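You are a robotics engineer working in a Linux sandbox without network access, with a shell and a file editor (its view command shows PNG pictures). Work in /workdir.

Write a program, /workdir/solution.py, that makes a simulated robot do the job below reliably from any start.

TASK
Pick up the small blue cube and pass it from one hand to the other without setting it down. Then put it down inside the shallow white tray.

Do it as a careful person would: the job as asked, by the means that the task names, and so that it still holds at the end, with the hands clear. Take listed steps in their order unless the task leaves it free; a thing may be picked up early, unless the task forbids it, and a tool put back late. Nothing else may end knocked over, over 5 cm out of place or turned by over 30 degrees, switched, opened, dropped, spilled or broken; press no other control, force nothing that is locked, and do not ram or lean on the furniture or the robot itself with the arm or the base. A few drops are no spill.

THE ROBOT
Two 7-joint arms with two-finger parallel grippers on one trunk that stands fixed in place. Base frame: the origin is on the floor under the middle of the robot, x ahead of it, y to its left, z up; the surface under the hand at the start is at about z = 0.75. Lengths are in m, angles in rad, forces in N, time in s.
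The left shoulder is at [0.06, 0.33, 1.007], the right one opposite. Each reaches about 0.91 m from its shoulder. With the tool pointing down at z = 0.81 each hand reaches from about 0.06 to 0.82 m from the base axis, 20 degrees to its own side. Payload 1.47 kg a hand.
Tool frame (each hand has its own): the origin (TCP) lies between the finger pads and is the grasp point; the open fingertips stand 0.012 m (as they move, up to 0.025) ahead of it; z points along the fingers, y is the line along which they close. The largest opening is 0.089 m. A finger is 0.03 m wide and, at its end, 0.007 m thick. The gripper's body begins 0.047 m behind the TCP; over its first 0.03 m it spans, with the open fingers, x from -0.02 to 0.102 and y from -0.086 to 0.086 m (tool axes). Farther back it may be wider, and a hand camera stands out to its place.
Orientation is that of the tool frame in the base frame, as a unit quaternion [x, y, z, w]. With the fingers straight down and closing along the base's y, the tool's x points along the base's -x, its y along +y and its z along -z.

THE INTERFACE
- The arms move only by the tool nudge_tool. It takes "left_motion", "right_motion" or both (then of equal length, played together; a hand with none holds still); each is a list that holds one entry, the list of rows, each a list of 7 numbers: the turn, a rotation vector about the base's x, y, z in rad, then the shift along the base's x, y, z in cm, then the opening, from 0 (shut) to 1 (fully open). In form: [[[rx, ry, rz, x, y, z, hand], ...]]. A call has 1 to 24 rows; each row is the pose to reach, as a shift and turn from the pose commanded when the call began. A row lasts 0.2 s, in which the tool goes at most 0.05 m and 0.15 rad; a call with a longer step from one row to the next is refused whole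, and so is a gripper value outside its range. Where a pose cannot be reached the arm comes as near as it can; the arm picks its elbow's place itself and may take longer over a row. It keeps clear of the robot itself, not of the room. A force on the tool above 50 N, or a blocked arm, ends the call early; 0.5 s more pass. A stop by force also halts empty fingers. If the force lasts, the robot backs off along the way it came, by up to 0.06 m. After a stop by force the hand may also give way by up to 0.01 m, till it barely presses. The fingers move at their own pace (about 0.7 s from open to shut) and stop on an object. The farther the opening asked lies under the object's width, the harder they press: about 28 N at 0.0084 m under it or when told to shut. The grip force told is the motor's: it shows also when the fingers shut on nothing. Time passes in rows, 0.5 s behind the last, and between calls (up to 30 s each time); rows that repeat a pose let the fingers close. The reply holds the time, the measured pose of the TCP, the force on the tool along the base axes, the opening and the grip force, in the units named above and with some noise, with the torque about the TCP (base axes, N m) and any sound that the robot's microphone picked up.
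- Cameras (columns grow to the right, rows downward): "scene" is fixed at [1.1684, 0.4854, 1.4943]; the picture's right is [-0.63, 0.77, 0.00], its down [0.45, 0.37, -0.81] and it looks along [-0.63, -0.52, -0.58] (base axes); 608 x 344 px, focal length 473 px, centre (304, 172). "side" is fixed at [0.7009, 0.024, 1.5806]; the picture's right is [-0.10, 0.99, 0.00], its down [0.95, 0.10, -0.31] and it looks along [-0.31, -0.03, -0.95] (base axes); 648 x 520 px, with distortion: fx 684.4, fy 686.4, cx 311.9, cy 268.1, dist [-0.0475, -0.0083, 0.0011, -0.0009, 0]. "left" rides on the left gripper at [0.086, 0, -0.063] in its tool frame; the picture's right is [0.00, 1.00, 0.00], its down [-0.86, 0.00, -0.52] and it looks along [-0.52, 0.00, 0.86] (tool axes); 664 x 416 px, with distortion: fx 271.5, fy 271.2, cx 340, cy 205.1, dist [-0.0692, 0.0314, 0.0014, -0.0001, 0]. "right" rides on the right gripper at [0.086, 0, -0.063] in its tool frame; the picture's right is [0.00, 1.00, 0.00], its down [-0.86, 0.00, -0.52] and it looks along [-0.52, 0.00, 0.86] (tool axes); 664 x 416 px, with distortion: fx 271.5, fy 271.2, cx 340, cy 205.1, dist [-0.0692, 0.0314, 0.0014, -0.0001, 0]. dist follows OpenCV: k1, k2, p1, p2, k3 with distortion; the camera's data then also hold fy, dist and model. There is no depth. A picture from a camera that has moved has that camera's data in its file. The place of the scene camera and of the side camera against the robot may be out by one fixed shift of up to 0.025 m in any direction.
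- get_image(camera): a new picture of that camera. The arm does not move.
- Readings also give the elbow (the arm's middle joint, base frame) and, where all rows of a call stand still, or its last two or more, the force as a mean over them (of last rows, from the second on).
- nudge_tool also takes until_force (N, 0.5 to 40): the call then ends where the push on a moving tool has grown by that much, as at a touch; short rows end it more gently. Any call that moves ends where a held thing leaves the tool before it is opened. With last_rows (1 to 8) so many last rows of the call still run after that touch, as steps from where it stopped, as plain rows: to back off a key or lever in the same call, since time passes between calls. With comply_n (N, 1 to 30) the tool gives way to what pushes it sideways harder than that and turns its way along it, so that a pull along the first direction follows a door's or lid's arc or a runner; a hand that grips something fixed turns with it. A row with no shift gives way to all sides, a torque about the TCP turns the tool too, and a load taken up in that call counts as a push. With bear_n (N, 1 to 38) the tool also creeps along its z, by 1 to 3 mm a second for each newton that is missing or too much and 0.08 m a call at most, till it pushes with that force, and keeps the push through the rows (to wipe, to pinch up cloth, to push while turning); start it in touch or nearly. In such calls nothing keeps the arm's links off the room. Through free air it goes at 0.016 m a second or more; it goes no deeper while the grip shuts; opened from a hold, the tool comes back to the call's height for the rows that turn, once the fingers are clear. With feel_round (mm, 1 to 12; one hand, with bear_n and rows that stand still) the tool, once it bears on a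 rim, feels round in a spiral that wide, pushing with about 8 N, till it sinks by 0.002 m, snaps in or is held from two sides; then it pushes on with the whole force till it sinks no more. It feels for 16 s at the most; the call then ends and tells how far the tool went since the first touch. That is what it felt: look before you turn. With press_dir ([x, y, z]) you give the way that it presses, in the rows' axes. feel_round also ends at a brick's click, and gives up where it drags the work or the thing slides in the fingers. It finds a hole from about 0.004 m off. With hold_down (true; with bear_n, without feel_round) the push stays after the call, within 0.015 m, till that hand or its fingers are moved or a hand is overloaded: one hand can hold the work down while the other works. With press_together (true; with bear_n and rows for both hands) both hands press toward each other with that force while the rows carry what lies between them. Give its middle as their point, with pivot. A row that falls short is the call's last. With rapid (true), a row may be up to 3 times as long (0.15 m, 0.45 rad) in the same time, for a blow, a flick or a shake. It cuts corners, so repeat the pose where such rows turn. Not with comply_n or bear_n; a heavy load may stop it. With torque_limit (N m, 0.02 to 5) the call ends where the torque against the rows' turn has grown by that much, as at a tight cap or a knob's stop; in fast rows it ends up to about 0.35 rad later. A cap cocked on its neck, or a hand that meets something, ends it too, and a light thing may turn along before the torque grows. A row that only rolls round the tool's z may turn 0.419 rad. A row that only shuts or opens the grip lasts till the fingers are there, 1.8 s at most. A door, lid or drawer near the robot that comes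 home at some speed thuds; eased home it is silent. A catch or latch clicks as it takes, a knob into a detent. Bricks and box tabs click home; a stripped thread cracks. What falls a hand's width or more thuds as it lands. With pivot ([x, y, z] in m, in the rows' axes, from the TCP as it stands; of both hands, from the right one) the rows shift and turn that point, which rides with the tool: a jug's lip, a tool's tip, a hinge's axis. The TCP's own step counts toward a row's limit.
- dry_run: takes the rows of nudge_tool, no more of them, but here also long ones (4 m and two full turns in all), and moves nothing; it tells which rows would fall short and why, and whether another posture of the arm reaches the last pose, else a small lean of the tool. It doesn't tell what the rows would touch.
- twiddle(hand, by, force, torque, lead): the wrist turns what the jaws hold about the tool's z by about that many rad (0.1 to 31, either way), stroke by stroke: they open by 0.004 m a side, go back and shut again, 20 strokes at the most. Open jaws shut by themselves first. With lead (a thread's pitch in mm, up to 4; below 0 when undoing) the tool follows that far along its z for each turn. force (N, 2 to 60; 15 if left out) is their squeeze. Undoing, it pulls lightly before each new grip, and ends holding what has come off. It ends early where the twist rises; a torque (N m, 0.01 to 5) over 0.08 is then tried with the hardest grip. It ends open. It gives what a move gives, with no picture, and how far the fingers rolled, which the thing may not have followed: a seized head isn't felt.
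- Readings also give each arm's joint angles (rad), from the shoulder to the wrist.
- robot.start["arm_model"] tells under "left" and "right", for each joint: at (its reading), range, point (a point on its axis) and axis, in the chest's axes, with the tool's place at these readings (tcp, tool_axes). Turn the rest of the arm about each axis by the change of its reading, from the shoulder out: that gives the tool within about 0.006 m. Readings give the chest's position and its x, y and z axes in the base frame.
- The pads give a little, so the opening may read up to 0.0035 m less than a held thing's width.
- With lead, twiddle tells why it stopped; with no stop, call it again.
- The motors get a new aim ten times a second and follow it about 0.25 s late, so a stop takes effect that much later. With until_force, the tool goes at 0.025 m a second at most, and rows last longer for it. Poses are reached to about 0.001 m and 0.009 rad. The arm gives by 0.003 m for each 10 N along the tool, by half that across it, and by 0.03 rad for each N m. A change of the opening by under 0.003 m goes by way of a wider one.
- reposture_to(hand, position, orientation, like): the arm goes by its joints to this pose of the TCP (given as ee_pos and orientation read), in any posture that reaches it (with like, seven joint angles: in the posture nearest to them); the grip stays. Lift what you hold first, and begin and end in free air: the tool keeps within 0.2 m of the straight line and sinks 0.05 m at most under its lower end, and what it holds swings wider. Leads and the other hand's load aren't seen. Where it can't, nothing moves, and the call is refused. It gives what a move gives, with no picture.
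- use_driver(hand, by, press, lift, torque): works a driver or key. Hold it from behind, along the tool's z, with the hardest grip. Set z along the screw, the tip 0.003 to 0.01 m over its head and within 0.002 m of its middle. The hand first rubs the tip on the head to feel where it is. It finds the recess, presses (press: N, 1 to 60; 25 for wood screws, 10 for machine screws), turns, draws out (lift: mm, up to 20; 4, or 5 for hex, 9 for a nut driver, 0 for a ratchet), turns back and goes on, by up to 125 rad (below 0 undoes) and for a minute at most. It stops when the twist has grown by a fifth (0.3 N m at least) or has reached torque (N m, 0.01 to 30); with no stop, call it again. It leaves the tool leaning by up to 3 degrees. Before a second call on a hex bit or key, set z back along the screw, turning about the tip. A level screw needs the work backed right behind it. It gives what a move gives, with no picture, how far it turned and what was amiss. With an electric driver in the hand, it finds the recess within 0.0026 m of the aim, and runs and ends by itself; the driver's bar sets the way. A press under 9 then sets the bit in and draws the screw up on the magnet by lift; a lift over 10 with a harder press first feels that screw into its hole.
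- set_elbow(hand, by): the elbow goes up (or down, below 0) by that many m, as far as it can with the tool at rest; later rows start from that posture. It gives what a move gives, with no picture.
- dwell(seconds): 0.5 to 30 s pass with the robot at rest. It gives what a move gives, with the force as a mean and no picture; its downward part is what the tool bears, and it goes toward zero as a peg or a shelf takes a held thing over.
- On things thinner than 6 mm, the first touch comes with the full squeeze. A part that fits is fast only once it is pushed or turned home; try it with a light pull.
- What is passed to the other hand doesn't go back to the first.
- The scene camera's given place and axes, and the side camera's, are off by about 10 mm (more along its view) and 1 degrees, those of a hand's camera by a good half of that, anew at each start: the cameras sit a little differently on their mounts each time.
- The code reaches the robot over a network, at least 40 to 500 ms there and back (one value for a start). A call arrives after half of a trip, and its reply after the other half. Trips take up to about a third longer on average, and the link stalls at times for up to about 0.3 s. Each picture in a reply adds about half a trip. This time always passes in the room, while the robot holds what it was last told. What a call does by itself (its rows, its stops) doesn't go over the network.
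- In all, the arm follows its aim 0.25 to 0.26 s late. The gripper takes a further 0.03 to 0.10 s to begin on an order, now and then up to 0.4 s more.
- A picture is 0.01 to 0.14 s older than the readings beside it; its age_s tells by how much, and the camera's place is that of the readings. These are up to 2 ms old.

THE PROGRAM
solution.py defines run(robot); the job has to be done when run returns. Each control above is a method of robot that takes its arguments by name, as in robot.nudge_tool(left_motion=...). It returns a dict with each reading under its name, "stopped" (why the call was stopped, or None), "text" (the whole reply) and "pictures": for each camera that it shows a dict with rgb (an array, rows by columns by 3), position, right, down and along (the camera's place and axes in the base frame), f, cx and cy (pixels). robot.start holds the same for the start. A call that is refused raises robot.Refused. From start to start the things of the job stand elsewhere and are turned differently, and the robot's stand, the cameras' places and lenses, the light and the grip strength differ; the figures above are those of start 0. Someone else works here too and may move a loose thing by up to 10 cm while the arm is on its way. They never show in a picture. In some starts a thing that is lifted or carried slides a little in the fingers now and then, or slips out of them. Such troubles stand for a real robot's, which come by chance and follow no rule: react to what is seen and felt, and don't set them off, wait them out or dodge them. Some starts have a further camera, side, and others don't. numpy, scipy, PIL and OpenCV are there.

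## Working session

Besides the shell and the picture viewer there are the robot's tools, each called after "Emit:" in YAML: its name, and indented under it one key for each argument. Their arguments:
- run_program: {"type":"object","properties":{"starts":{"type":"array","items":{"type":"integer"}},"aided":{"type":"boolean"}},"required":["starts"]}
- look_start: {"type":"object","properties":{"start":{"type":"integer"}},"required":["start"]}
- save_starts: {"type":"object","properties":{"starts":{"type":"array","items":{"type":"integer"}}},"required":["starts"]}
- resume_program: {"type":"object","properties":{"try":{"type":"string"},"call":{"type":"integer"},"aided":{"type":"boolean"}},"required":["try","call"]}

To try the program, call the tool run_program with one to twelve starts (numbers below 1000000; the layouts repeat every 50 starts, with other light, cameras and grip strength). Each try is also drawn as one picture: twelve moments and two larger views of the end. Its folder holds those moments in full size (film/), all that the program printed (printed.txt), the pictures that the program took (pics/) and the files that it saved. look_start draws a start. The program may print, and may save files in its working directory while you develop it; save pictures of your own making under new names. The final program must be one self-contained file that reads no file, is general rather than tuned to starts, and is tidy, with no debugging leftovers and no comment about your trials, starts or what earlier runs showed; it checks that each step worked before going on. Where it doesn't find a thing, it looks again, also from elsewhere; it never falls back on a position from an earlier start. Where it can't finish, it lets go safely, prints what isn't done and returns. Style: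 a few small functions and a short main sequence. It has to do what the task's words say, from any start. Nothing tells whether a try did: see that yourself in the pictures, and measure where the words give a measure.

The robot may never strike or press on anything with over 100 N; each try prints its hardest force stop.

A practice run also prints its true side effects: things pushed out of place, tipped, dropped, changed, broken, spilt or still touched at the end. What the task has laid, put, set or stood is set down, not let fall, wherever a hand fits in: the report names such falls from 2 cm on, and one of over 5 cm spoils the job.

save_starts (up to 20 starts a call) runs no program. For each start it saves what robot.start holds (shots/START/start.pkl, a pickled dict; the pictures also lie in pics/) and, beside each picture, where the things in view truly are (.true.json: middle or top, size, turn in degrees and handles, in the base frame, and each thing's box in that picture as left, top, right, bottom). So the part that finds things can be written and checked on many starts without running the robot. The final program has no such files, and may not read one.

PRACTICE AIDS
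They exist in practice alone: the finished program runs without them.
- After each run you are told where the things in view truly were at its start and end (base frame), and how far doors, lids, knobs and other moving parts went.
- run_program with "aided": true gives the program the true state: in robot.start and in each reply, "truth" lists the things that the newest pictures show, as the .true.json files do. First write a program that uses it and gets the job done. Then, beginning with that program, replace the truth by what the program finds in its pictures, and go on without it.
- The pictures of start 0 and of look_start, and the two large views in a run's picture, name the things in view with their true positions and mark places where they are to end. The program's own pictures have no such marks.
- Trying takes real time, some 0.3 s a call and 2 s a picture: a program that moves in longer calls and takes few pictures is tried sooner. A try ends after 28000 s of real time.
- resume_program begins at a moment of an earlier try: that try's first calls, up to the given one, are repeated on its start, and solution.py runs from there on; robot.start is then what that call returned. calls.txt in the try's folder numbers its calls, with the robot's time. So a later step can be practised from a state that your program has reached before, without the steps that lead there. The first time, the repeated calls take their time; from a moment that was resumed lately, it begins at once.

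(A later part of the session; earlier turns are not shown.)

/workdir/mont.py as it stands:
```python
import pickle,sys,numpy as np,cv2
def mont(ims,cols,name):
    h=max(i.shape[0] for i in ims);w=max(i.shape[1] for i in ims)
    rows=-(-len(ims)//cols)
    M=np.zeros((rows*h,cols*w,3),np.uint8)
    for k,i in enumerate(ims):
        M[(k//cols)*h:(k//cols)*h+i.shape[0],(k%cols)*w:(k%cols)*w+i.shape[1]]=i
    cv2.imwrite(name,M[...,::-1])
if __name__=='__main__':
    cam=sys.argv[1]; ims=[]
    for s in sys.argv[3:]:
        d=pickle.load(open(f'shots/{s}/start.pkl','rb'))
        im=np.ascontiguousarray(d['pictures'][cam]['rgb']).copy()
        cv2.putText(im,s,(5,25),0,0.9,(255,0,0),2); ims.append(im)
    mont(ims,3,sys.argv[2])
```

View /workdir/view/a.png

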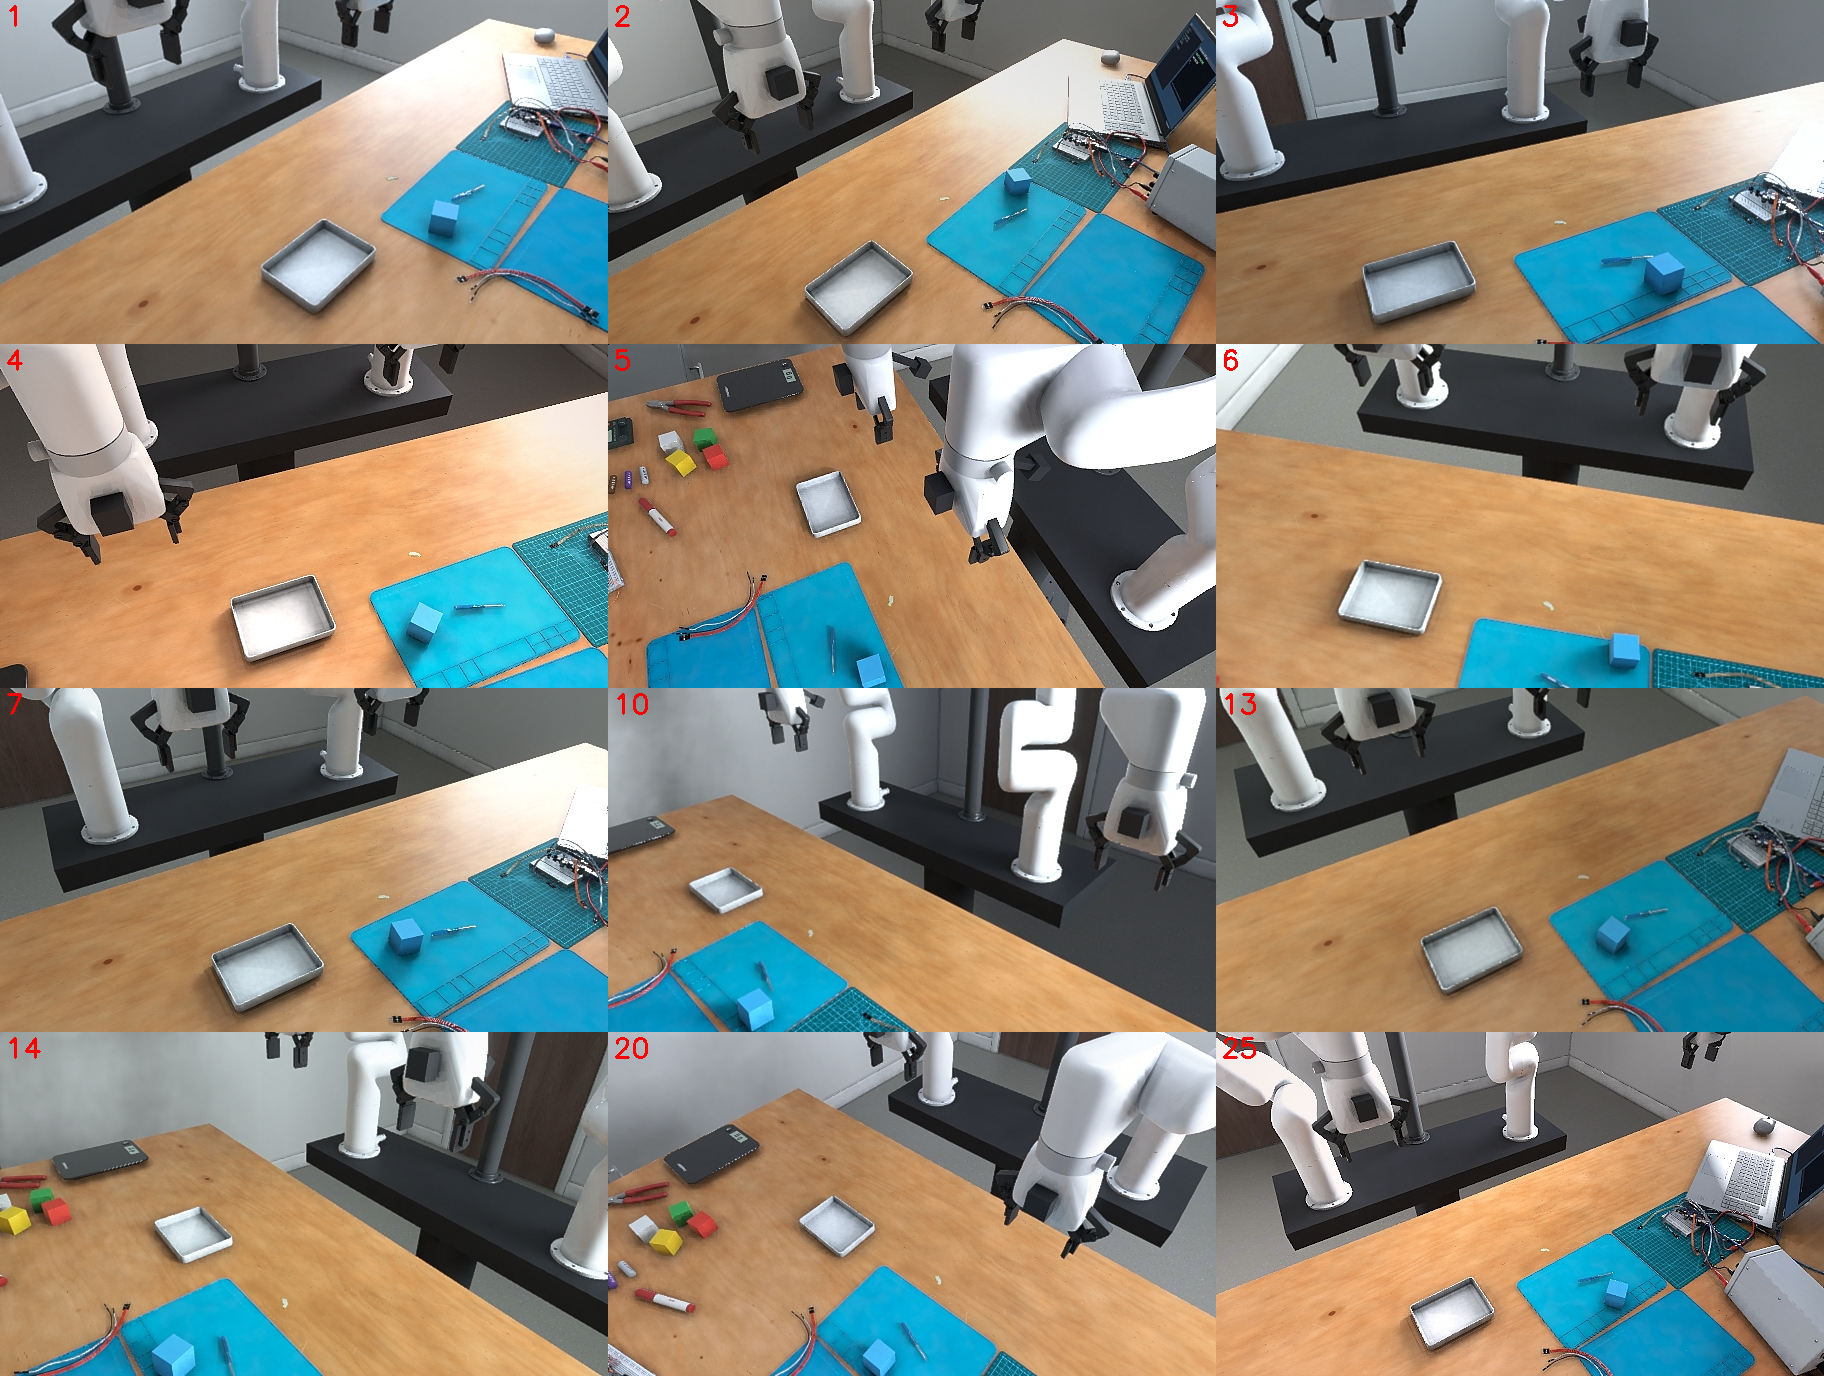

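View /workdir/view/b.png

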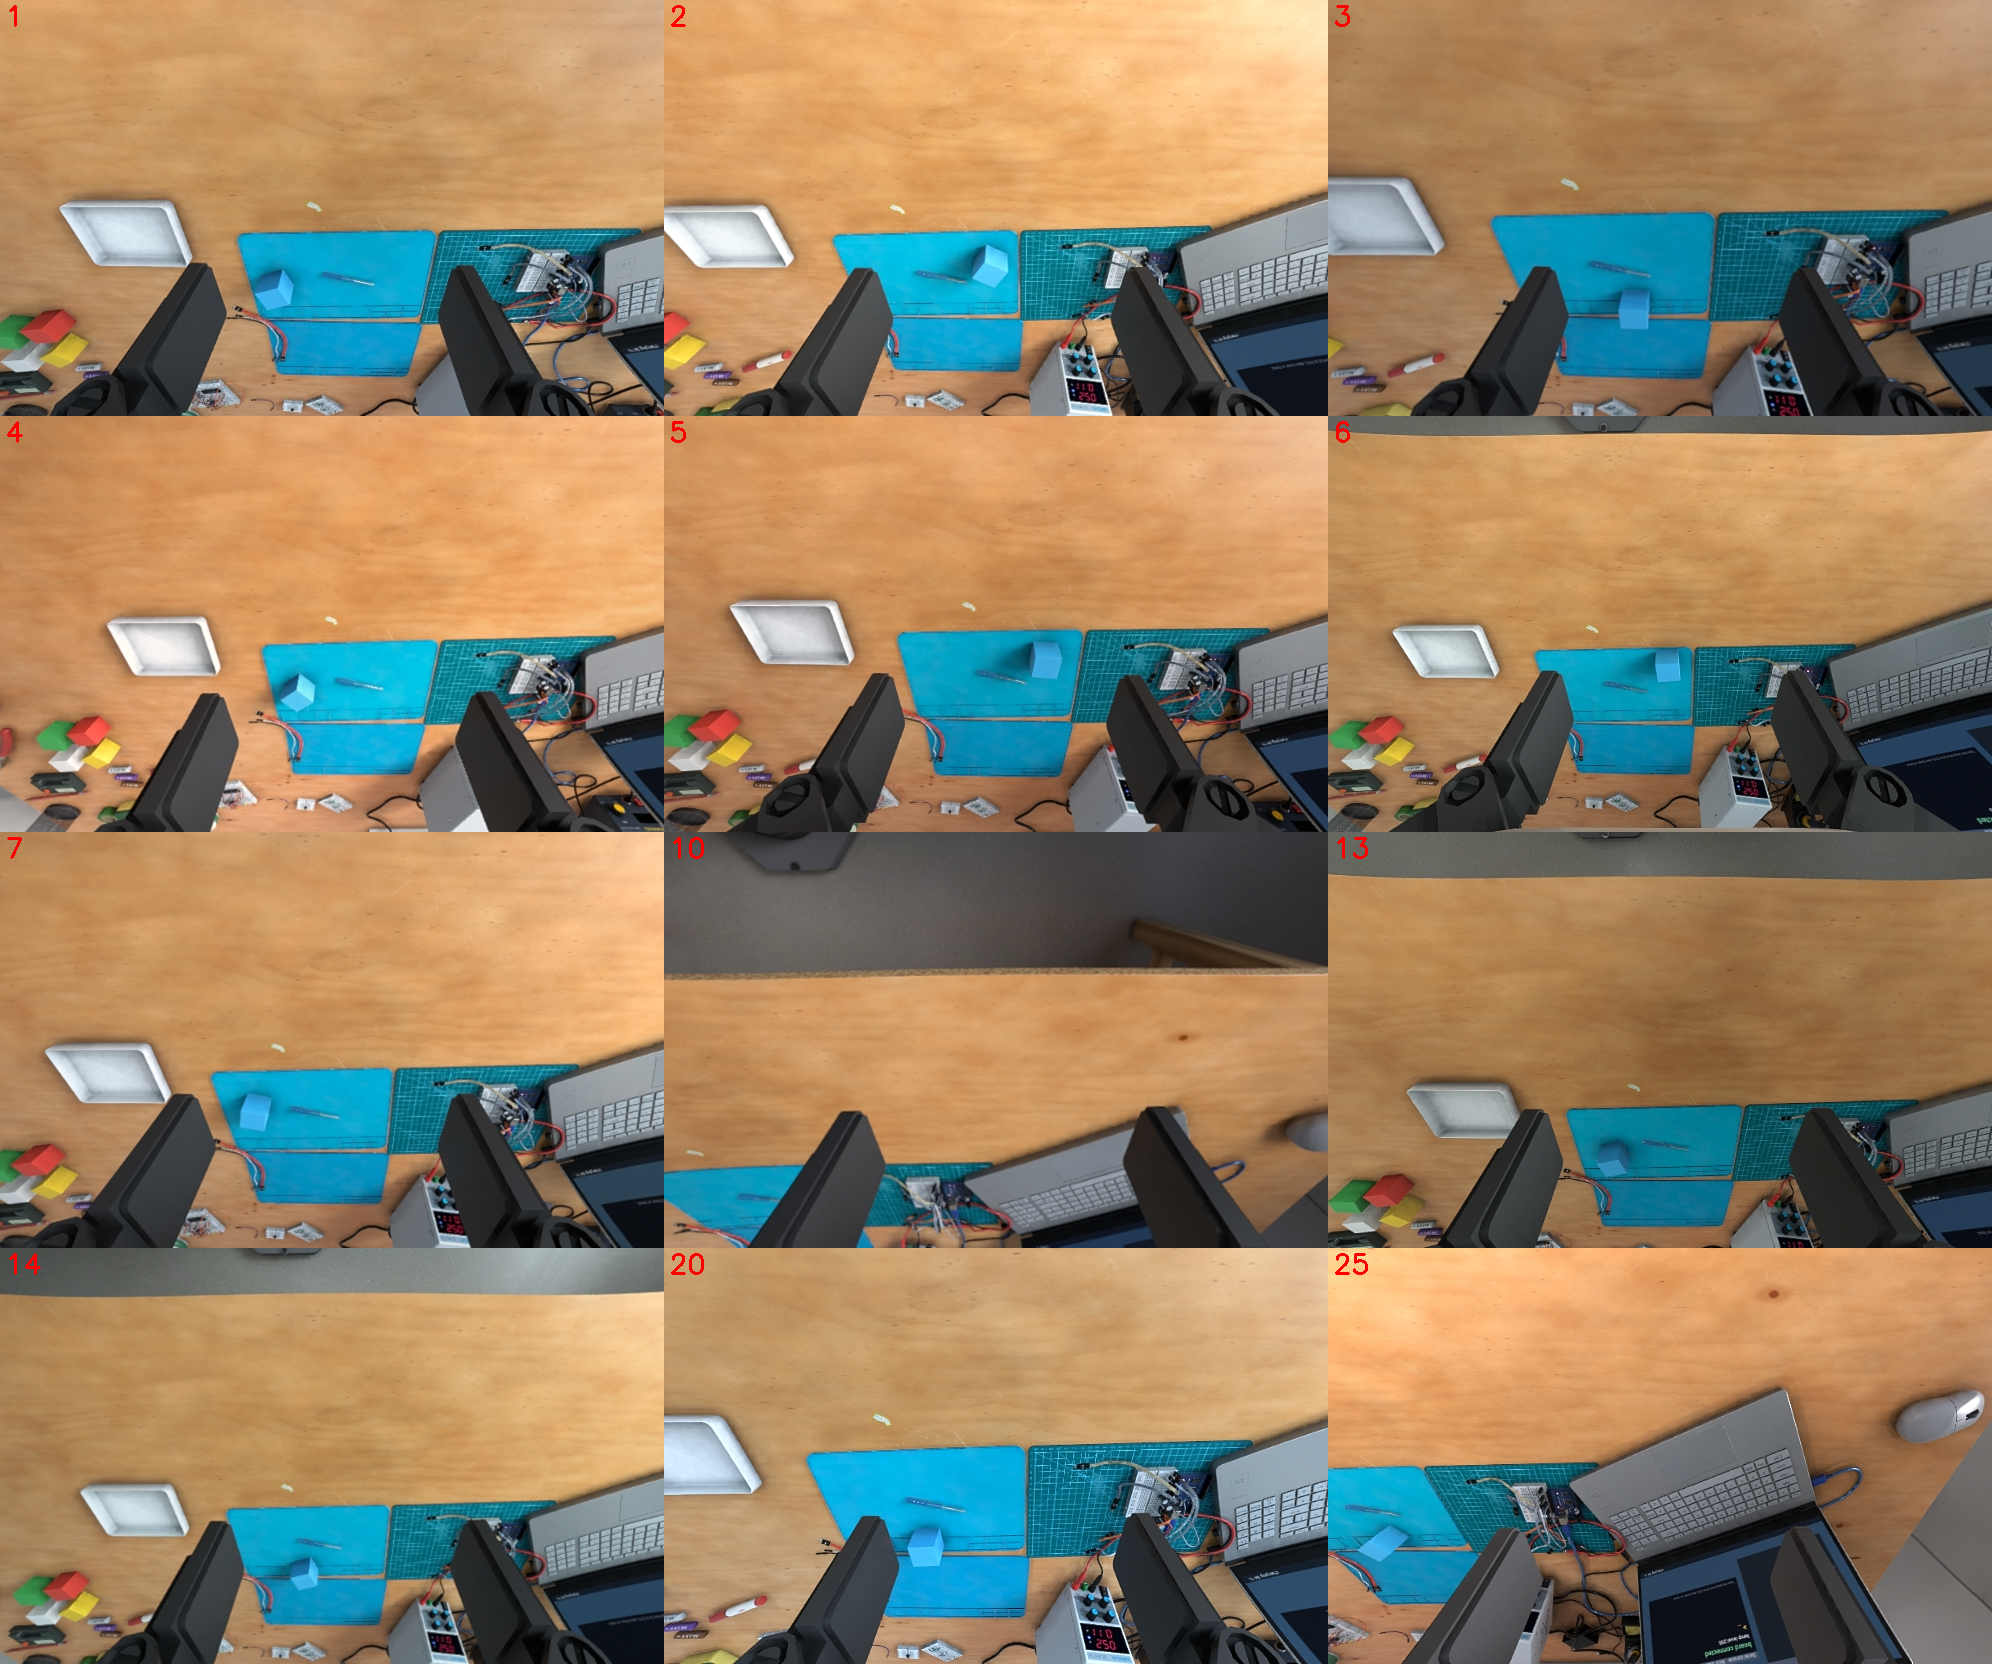

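View /workdir/view/c.png

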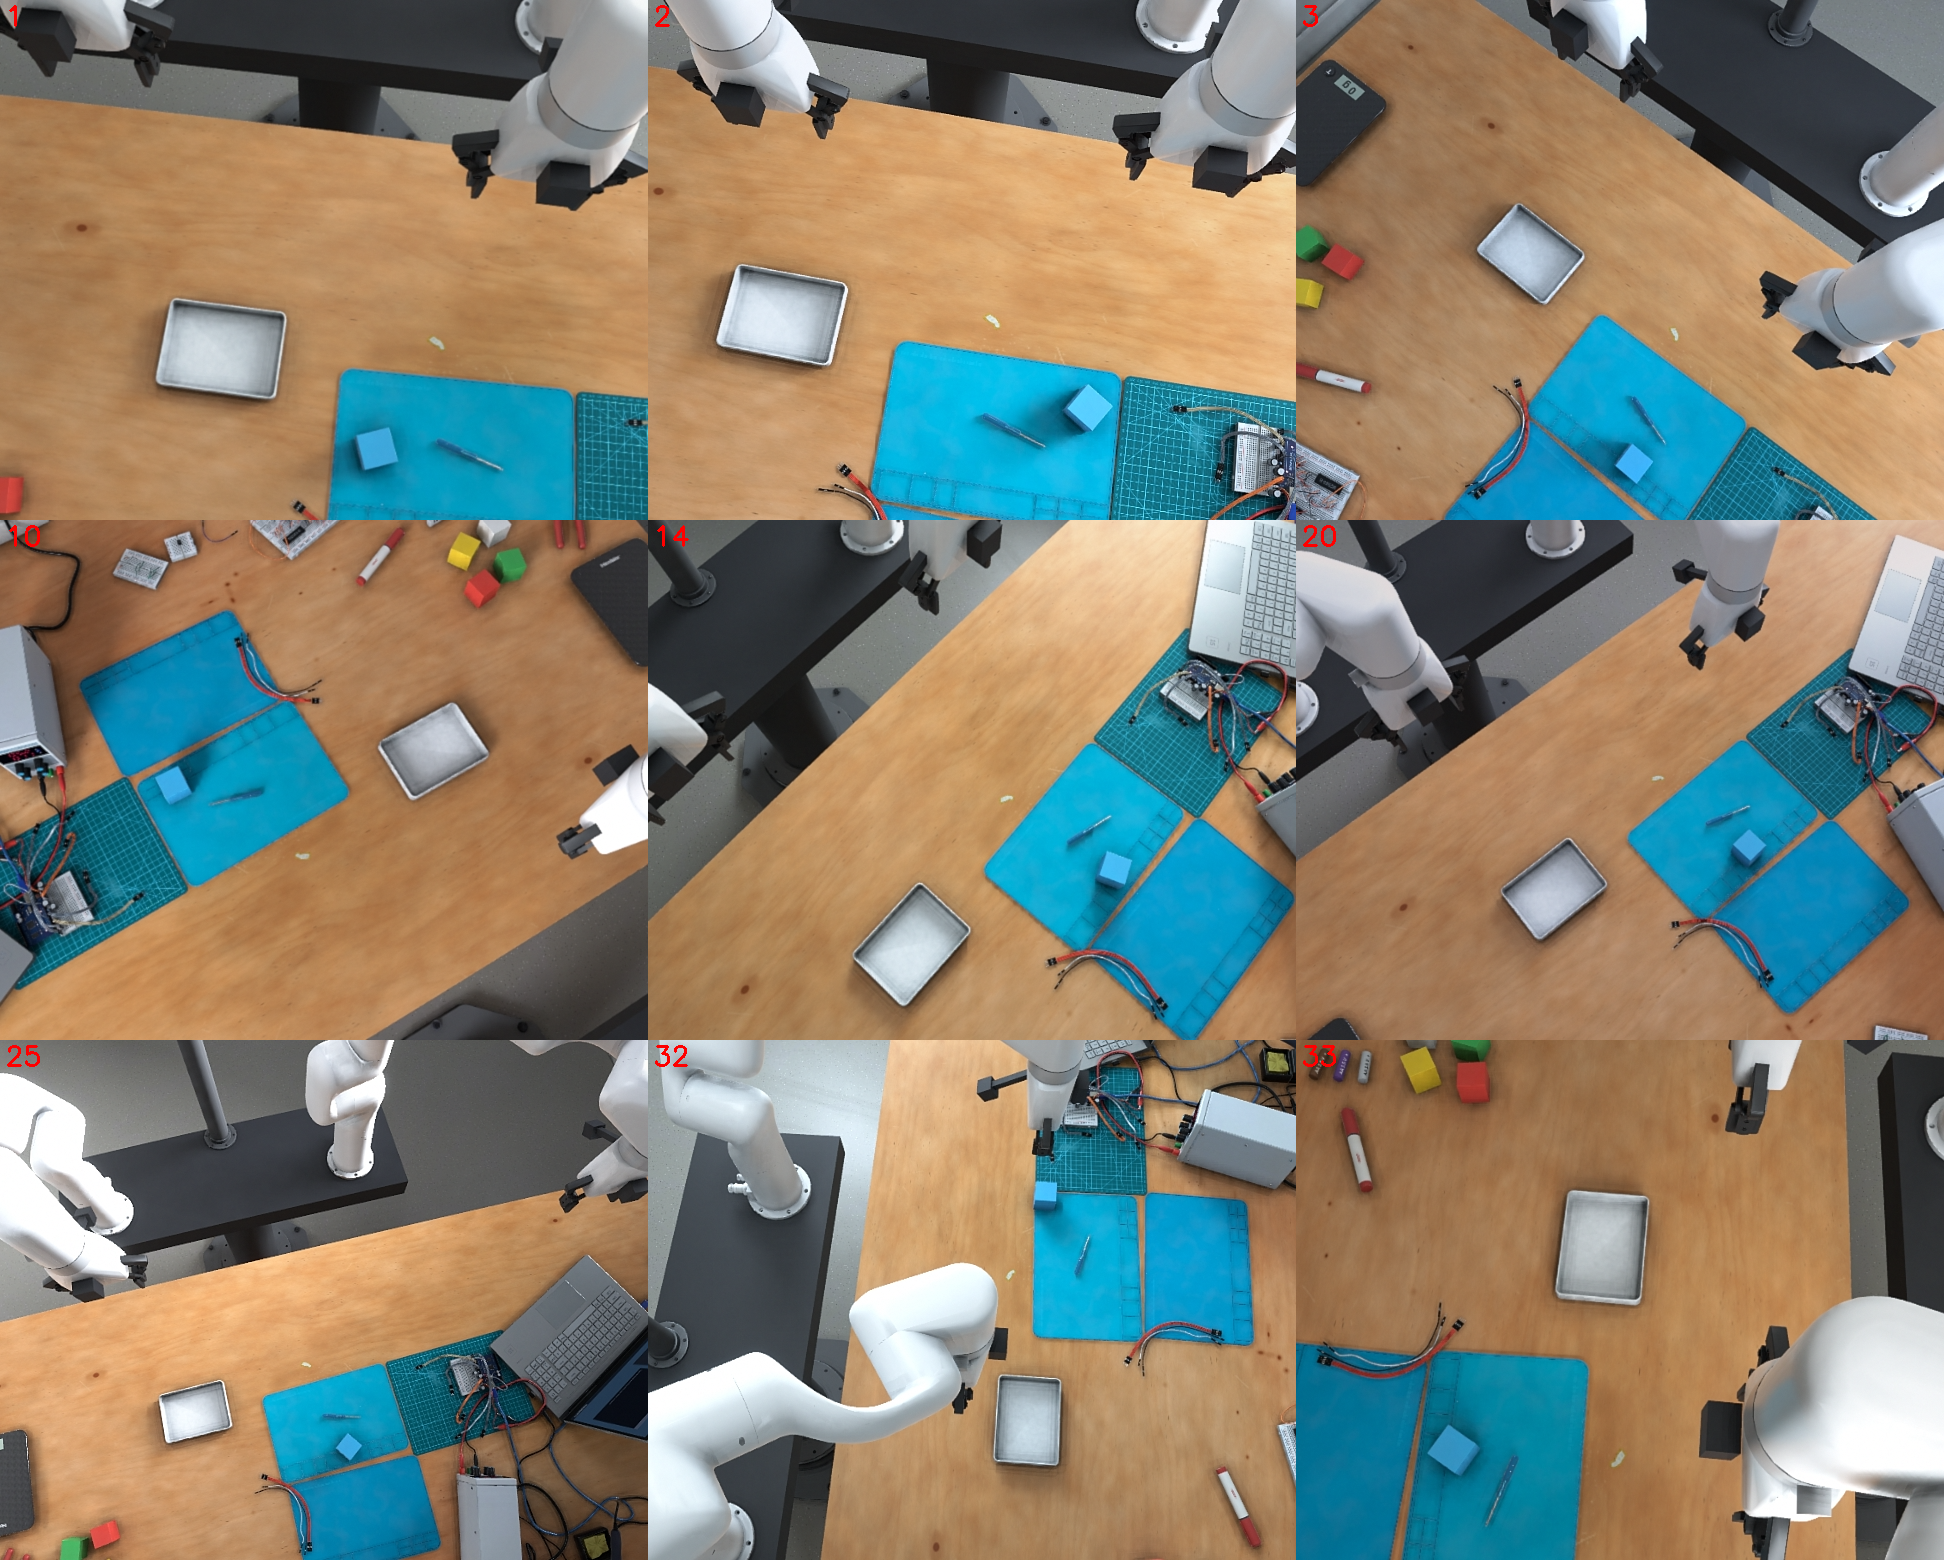

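```bash
cd /workdir; python3 - <<'E'
import json,glob
for s in (20,25,10):
    seen=set()
    for f in glob.glob(f'shots/{s}/pics/*.true.json'):
        for t in json.load(open(f))['things']:
            k=(t['name'],str(t.get('centre')),str(t.get('top')))
            if k in seen: continue
            seen.add(k)
            if s==10 or 'tray' in t['name']: print(s,t['name'],t.get('centre'),t.get('top'),t.get('size'),t.get('yaw'),t.get('foot_top_z'))
E
cat > crops.py <<'E'
import pickle,json,numpy as np,cv2
from mont import mont
ims=[]
for s in range(0,35,2):
    d=pickle.load(open(f'shots/{s}/start.pkl','rb'))
    for cam in ('scene','side','left'):
        t=[t for t in json.load(open(f'shots/{s}/pics/000_{cam}.true.json'))['things'] if t['name']=='small blue cube' and 'box' in t]
        if not t: ims.append(np.zeros((200,200,3),np.uint8)); continue
        b=t[0]['box'];cx,cy=(b[0]+b[2])/2,(b[1]+b[3])/2
        c=cv2.getRectSubPix(d['pictures'][cam]['rgb'],(100,100),(cx,cy))
        ims.append(cv2.resize(c,(200,200),interpolation=cv2.INTER_CUBIC))
mont(ims,9,'view/a.png')
def f(i):
    i=i.astype(float)
    a=(i[...,0]+1)/(i[...,2]+1); b=(i[...,1]+1)/(i[...,2]+1)
    return np.clip(np.dstack([a*2*255,(1-b)*2*255,0*a]),0,255).astype(np.uint8)
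mont([f(i) for i in ims],9,'view/b.png')
E
python3 crops.py
```

```text
20 cube tray None [0.67, -0.14, 0.752] [0.132, 0.092] -94.0 None
25 cube tray None [0.62, -0.19, 0.752] [0.132, 0.092] -94.0 None
10 small blue cube [0.823, 0.256, 0.773] None [0.04, 0.04, 0.04] 88.0 [0.752, 0.794]
10 cube tray None [0.67, -0.14, 0.752] [0.132, 0.092] -94.0 None
10 cube tray [0.67, -0.14, 0.76] None [0.15, 0.11, 0.02] -90.0 [0.75, 0.77]
10 navy ribbon plug [0.703, 0.511, 0.768] None [0.003, 0.008, 0.014] -89.0 [0.761, 0.775]
10 laptop space key [0.687, 0.792, 0.768] None None None None
```

View /workdir/view/a.png

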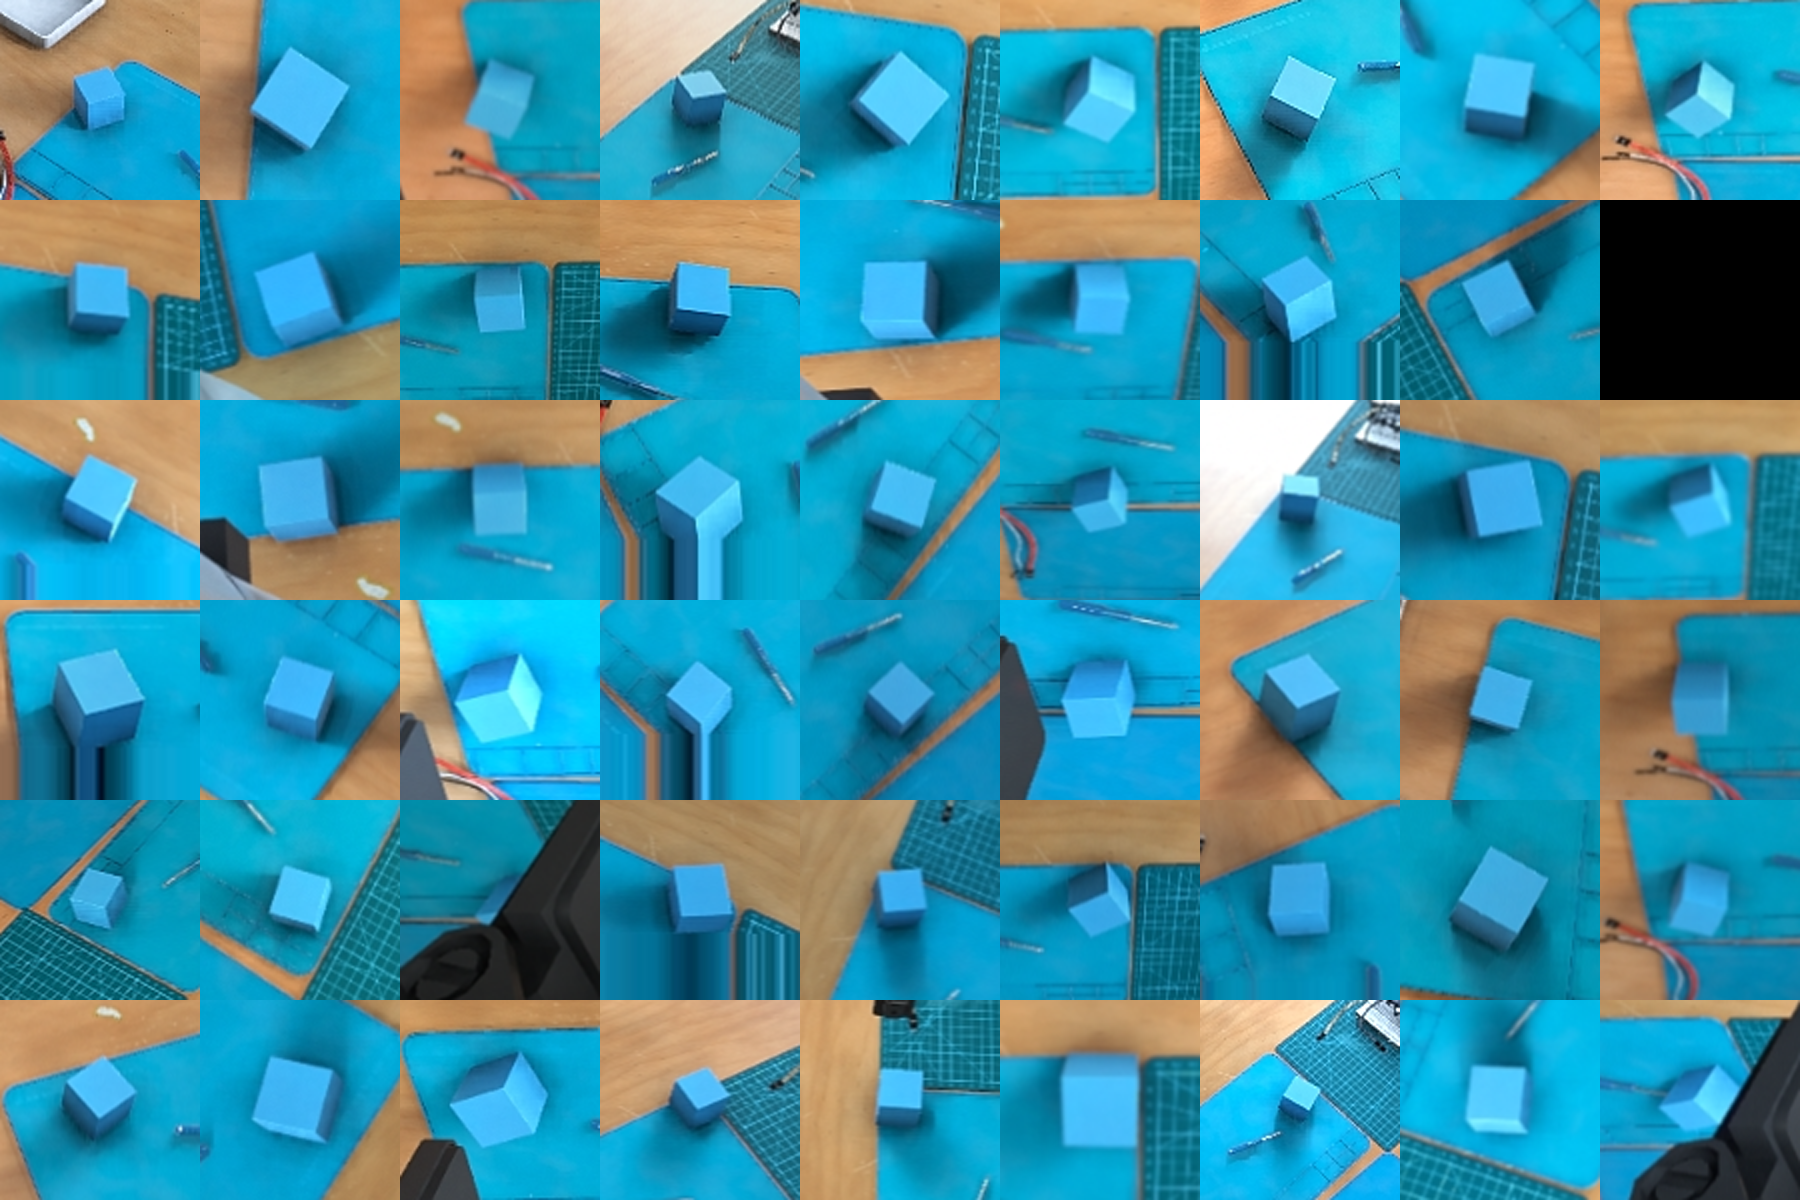

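View /workdir/view/b.png

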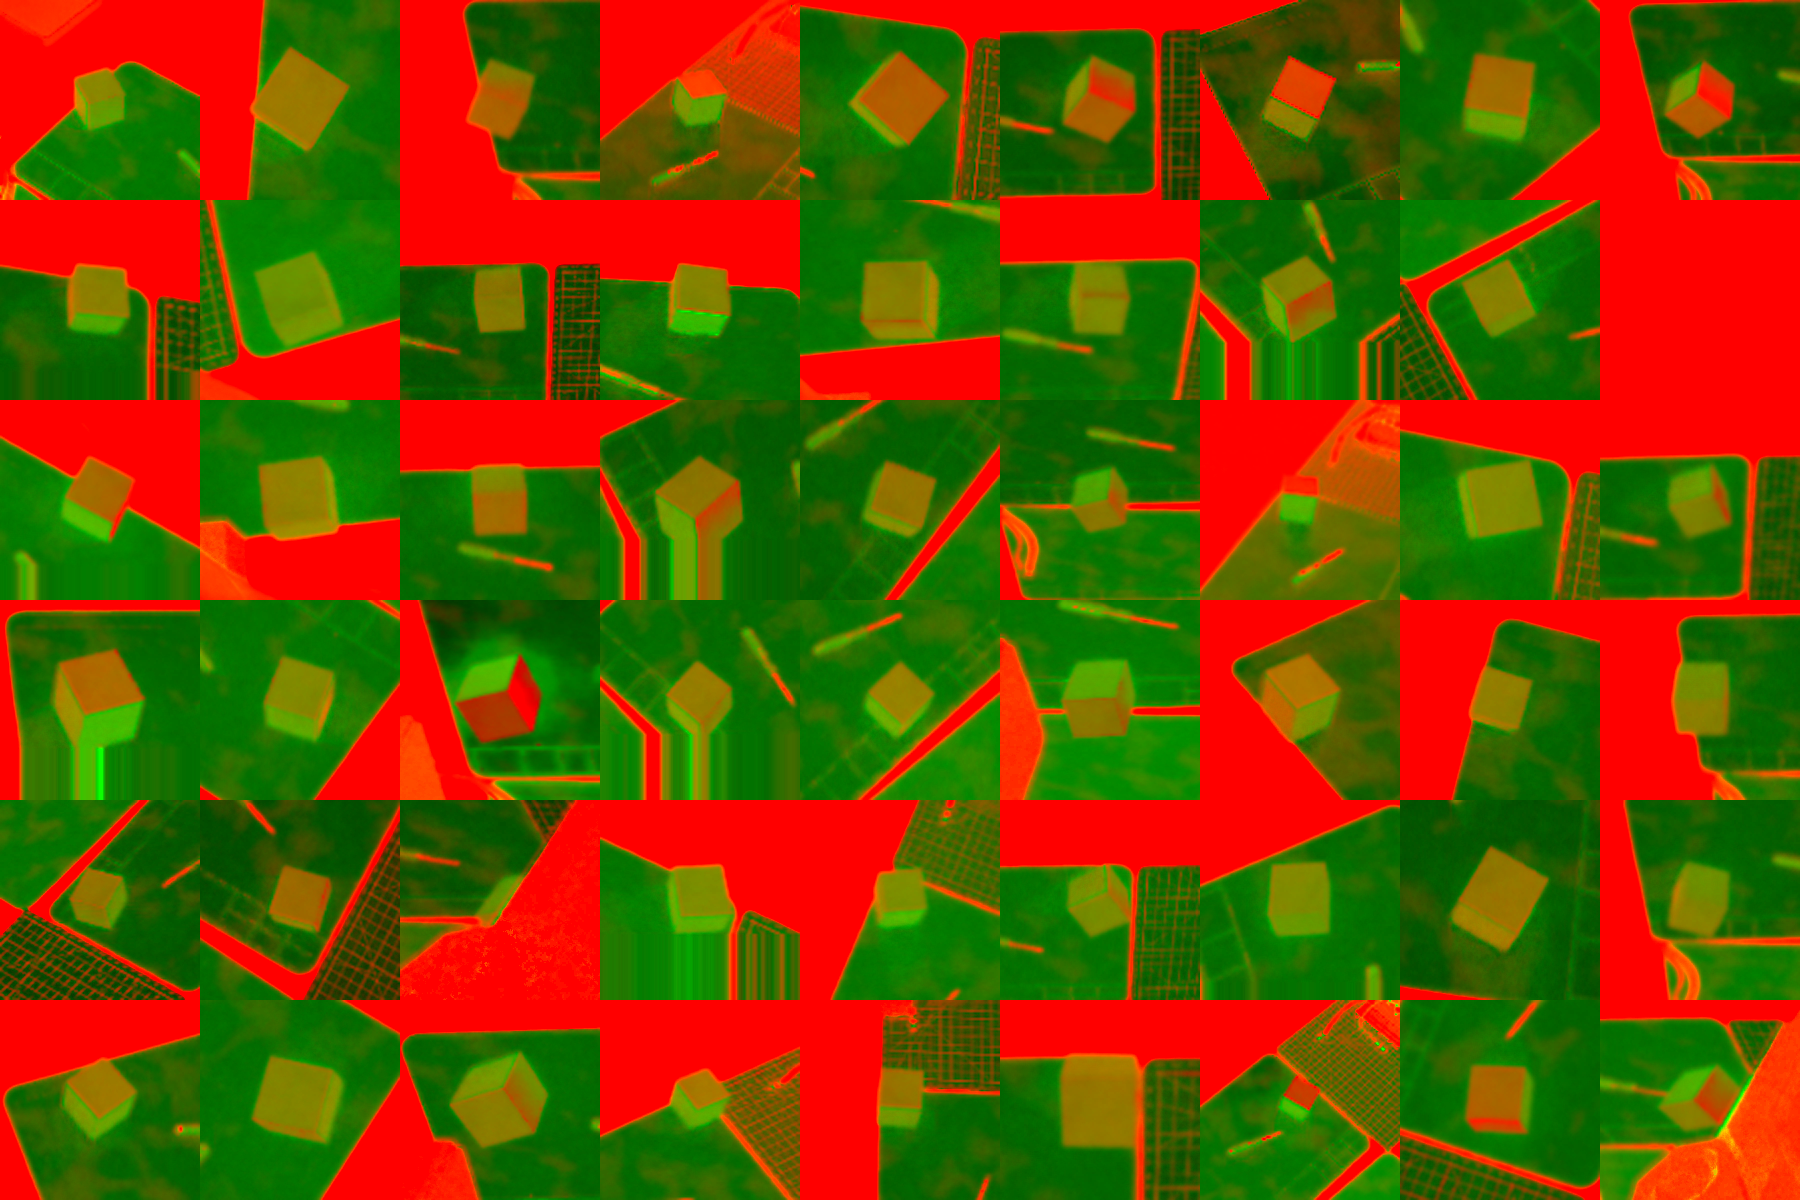

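```bash
cd /workdir; cat > solution.py <<'E'
import numpy as np, pickle
from scipy.spatial.transform import Rotation as Rot

def frame(z, x):
    z=np.array(z,float); z/=np.linalg.norm(z)
    x=np.array(x,float); x=x-z*(x@z); x/=np.linalg.norm(x)
    return Rot.from_matrix(np.column_stack([x,np.cross(z,x),z]))

class B:
    def __init__(s,robot):
        s.r=robot; s.st=robot.start; s.grip={'left':1.0,'right':1.0}
    def pose(s,h): return np.array(s.st[h+'_ee_pos']),Rot.from_quat(s.st[h+'_orientation'])
    def rows(s,h,p,R,n=None):
        p0,R0=s.pose(h); w=(R*R0.inv()).as_rotvec(); d=np.array(p)-p0
        n=n or int(max(1,np.ceil(max(np.linalg.norm(d)/0.035,np.linalg.norm(w)/0.13))))
        return [[*(w*k/n),*(d*100*k/n),s.grip[h]] for k in range(1,n+1)]
    def move(s,h,p,R,**kw):
        while True:
            rows=s.rows(h,p,R)
            s.st=s.r.nudge_tool(**{h+'_motion':[[list(map(float,r)) for r in rows[:24]]]},**kw)
            if len(rows)<=24 or s.st['stopped']: break
        p1,R1=s.pose(h)
        print('move',h,np.round(p,3),'err',np.round((p1-p)*1000,1),round((R1*R.inv()).magnitude(),3),s.st['stopped'],s.st[h+'_joint angles'],s.st[h+'_elbow'],s.st[h+'_width'],s.st[h+'_ft_force'],s.st['t'],list(s.st['pictures']))
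    def setgrip(s,h,g,**kw):
        s.grip[h]=g
        s.st=s.r.nudge_tool(**{h+'_motion':[[[0,0,0,0,0,0,g]]]},**kw)
        print('grip',h,g,s.st['text'])

def run(robot):
    b=B(robot)
    cube=[t for t in robot.start['truth'] if t['name']=='small blue cube'][0]
    print(cube)
    c=np.array(cube['centre'])
    p,R=b.pose('left')
    b.move('left',[0.5,0.25,0.97],frame([0,0,-1],[0,-1,0]))
    print(b.st['text']); print(b.st.keys())
    b.move('left',[0.6,0.2,0.95],frame([0,0,-1],[1,0,0]))
    head=np.arctan2(c[1]-0.33,c[0]-0.06)
    yaw=head+(np.radians(cube['yaw'])-head+np.pi/4)%(np.pi/2)-np.pi/4
    f=np.array([np.cos(yaw),np.sin(yaw),0]); dn=np.array([0,0,-1.])
    for tilt in (0,15,25,35,45):
        t=np.radians(tilt)
        R=frame(dn*np.cos(t)+f*np.sin(t),f)
        r=robot.dry_run(left_motion=[[list(map(float,x)) for x in b.rows('left',c+[0,0,0.09],R,1)+b.rows('left',c+[0,0,0.01],R,1)]])
        print(tilt,{k:v for k,v in r.items() if k!='pictures'})
    t=np.radians(35)
    R=frame(dn*np.cos(t)+f*np.sin(t),f)
    g=c+[0,0,0.011]
    b.move('left',g-R.apply([0,0,0.08]),R)
    r=robot.get_image(camera='left'); print(r.keys(), r['text'])
    b.move('left',g,R)
    b.setgrip('left',0)
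    Rc=frame(dn,f); p1,R1=b.pose('left')
    cin=R1.inv().apply(c-p1); Rin=R1.inv()*Rc
    b.move('left',g+[-0.02,0,0.08],R)
    robot.get_image(camera='left')
    H=np.array([0.5,0.03,0.93]); RH=frame([0,-1,0],[1,0,0])
    RR=frame([0,1,0],[0,0,1])
    b.move('right',H+[0,-0.2,0.02],RR)
    RL=RH*Rin.inv()
    b.move('left',H-RL.apply(cin),RL)
    for cam in ('left','right','scene','side'): robot.get_image(camera=cam)
    b.move('right',H+[0,-0.08,0],RR)
    for cam in ('left','right'): r=robot.get_image(camera=cam)
    print([t for t in r['truth'] if t['name']=='small blue cube'])
    b.move('right',H+[0,-0.01,0],RR)
    for cam in ('left','right','scene','side'): robot.get_image(camera=cam)
    b.setgrip('right',0)
    b.setgrip('left',1)
    p1,R1=b.pose('left')
    b.move('left',p1+[0,0.12,0.02],R1)
    robot.get_image(camera='right')
    T=np.array([0.67,-0.19,0.752])
    RD=frame(dn,[-1,0,0])
    b.move('right',T+[0,0,0.14],RD)
    robot.get_image(camera='right')
    b.move('right',T+[0,0,0.036],RD)
    b.st=robot.nudge_tool(right_motion=[[[0,0,0,0,0,-0.1*k,0] for k in range(1,16)]],until_force=3)
    print(b.st['text'])
    b.setgrip('right',0.75)
    b.move('right',T+[0,0,0.16],RD)
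    robot.get_image(camera='right')
E
```

```text
(no output)
```

Emit:
run_program:
  starts: [14]
  aided: true

```text
start 14: the program ran to its end; ended at 42 s after 38 calls; force stops 0; side effects: none; picture: runs/003_start14/film.png
truly, at the start (base frame, m): small blue cube middle [0.828, 0.098, 0.773], turned 20.0 degrees; cube tray top [0.67, -0.19, 0.752], turned -94.0 degrees; cube tray middle [0.67, -0.19, 0.76], turned -90.0 degrees; white ribbon connector middle [0.696, 0.333, 0.753], turned -85.0 degrees; mini screwdriver middle [0.761, 0.131, 0.756], turned -106.0 degrees
truly, at the end (base frame, m): small blue cube middle [0.669, -0.19, 0.774], turned 90.0 degrees; cube tray top [0.67, -0.19, 0.752], turned -94.0 degrees; cube tray middle [0.67, -0.19, 0.76], turned -90.0 degrees; four-way jumper plug middle [0.845, -0.07, 0.751], turned -121.0 degrees; jumper pin middle [0.873, -0.089, 0.751], turned -86.0 degrees; mini screwdriver middle [0.761, 0.131, 0.756], turned -106.0 degrees; white ribbon connector middle [0.696, 0.333, 0.753], turned -85.0 degrees; near silicone mat middle [0.768, 0.113, 0.752], turned -88.0 degrees; white jumper wire middle [0.921, -0.021, 0.753]; spare ribbon cable middle [0.915, -0.012, 0.753]; black jumper wire middle [0.923, -0.02, 0.753]; small cube middle [0.88, -0.425, 0.77], turned -82.0 degrees; white jumper ribbon middle [0.698, 0.408, 0.771]; purple jumper ribbon middle [0.726, 0.422, 0.774]; purple ribbon connector middle [0.766, 0.393, 0.753], turned -8.0 degrees; small cube middle [0.895, -0.495, 0.77], turned -104.0 degrees
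-0.5 -1.  -0.1] 0.0 None [-1.47, 1.511, 1.168, 2.69, -0.995, -0.37, 0.684] [0.1385, 0.6159, 1.005] 0.0888 [-1.0, -0.2, -0.7] 31.7 []
move right [ 0.67  -0.19   0.892] err [ 1.1  0.8 -1.1] 0.009 None [2.761, -0.82, -2.224, 1.375, -0.656, 1.271, -2.569] [0.2952, -0.3772, 1.1844] 0.0397 [-0.2, 0.4, -1.3] 35.9 []
move right [ 0.67  -0.19   0.788] err [-0.4 -0.4 -1.1] 0.007 None [2.773, -0.944, -2.306, 1.473, -0.756, 1.072, -2.503] [0.3124, -0.3902, 1.1527] 0.0397 [0.8, 0.6, 0.2] 37.3 []
t: 38.8
left_ee_pos: [0.5011, 0.1619, 0.9509]
left_orientation: [0.673, 0.213, 0.215, 0.675]
left_ft_force: [-0.1, 0.1, 0.6]
left_moment: [0.01, -0.03, 0.0]
left_width: 0.0888
left_finger_force: 0.1
left_joint angles: [-1.47, 1.508, 1.168, 2.691, -0.993, -0.372, 0.684]
left_elbow: [0.1395, 0.6196, 1.0037]
right_ee_pos: [0.6699, -0.1909, 0.7867]
right_orientation: [0.002, 1.0, 0.0, -0.003]
right_ft_force: [0.8, 0.2, 0.5]
right_moment: [0.01, -0.05, -0.01]
right_width: 0.0397
right_finger_force: 27.6
right_joint angles: [2.773, -0.946, -2.304, 1.471, -0.757, 1.072, -2.503]
right_elbow: [0.3162, -0.3852, 1.1494]
right joints allow a turn about the tool's z of: [5.76, -0.698]
chest position: [-0.0002, -0.0001, 1.0071]
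chest axes: [[1.0, 0.0, 0.0], [0.0, 1.0, 0.0], [0.0, 0.0, 1.0]]
stopped in row 4 (right hand): the force on the tool changed by as much as was asked; the commanded pose now lies on the row's line, as far along as the tool got
grip right 0.75 t: 40.0
left_ee_pos: [0.5011, 0.1619, 0.9509]
left_orientation: [0.673, 0.213, 0.215, 0.675]
left_ft_force: [-0.1, 0.9, 0.1]
left_mean force: [0.17, -0.06, 0.1]
left_moment: [-0.03, -0.02, 0.01]
left_width: 0.0888
left_finger_force: 0.0
left_joint angles: [-1.47, 1.508, 1.168, 2.691, -0.993, -0.372, 0.684]
left_elbow: [0.1395, 0.6196, 1.0037]
right_ee_pos: [0.6699, -0.1909, 0.7867]
right_orientation: [0.002, 1.0, -0.001, -0.003]
right_ft_force: [-0.1, -0.4, -0.1]
right_mean force: [-0.17, -0.01, 0.12]
right_moment: [0.0, -0.03, 0.02]
right_width: 0.0666
right_finger_force: 0.1
right_joint angles: [2.773, -0.946, -2.304, 1.471, -0.757, 1.072, -2.503]
right_elbow: [0.3162, -0.3852, 1.1494]
right joints allow a turn about the tool's z of: [5.76, -0.698]
chest position: [-0.0002, -0.0001, 1.0071]
chest axes: [[1.0, 0.0, 0.0], [0.0, 1.0, 0.0], [0.0, 0.0, 1.0]]
move right [ 0.67  -0.19   0.912] err [-0.1  0.8  0.4] 0.009 None [2.74, -0.794, -2.192, 1.37, -0.641, 1.295, -2.567] [0.2884, -0.3807, 1.1916] 0.0666 [-0.9, -0.4, -0.8] 41.4 []
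```

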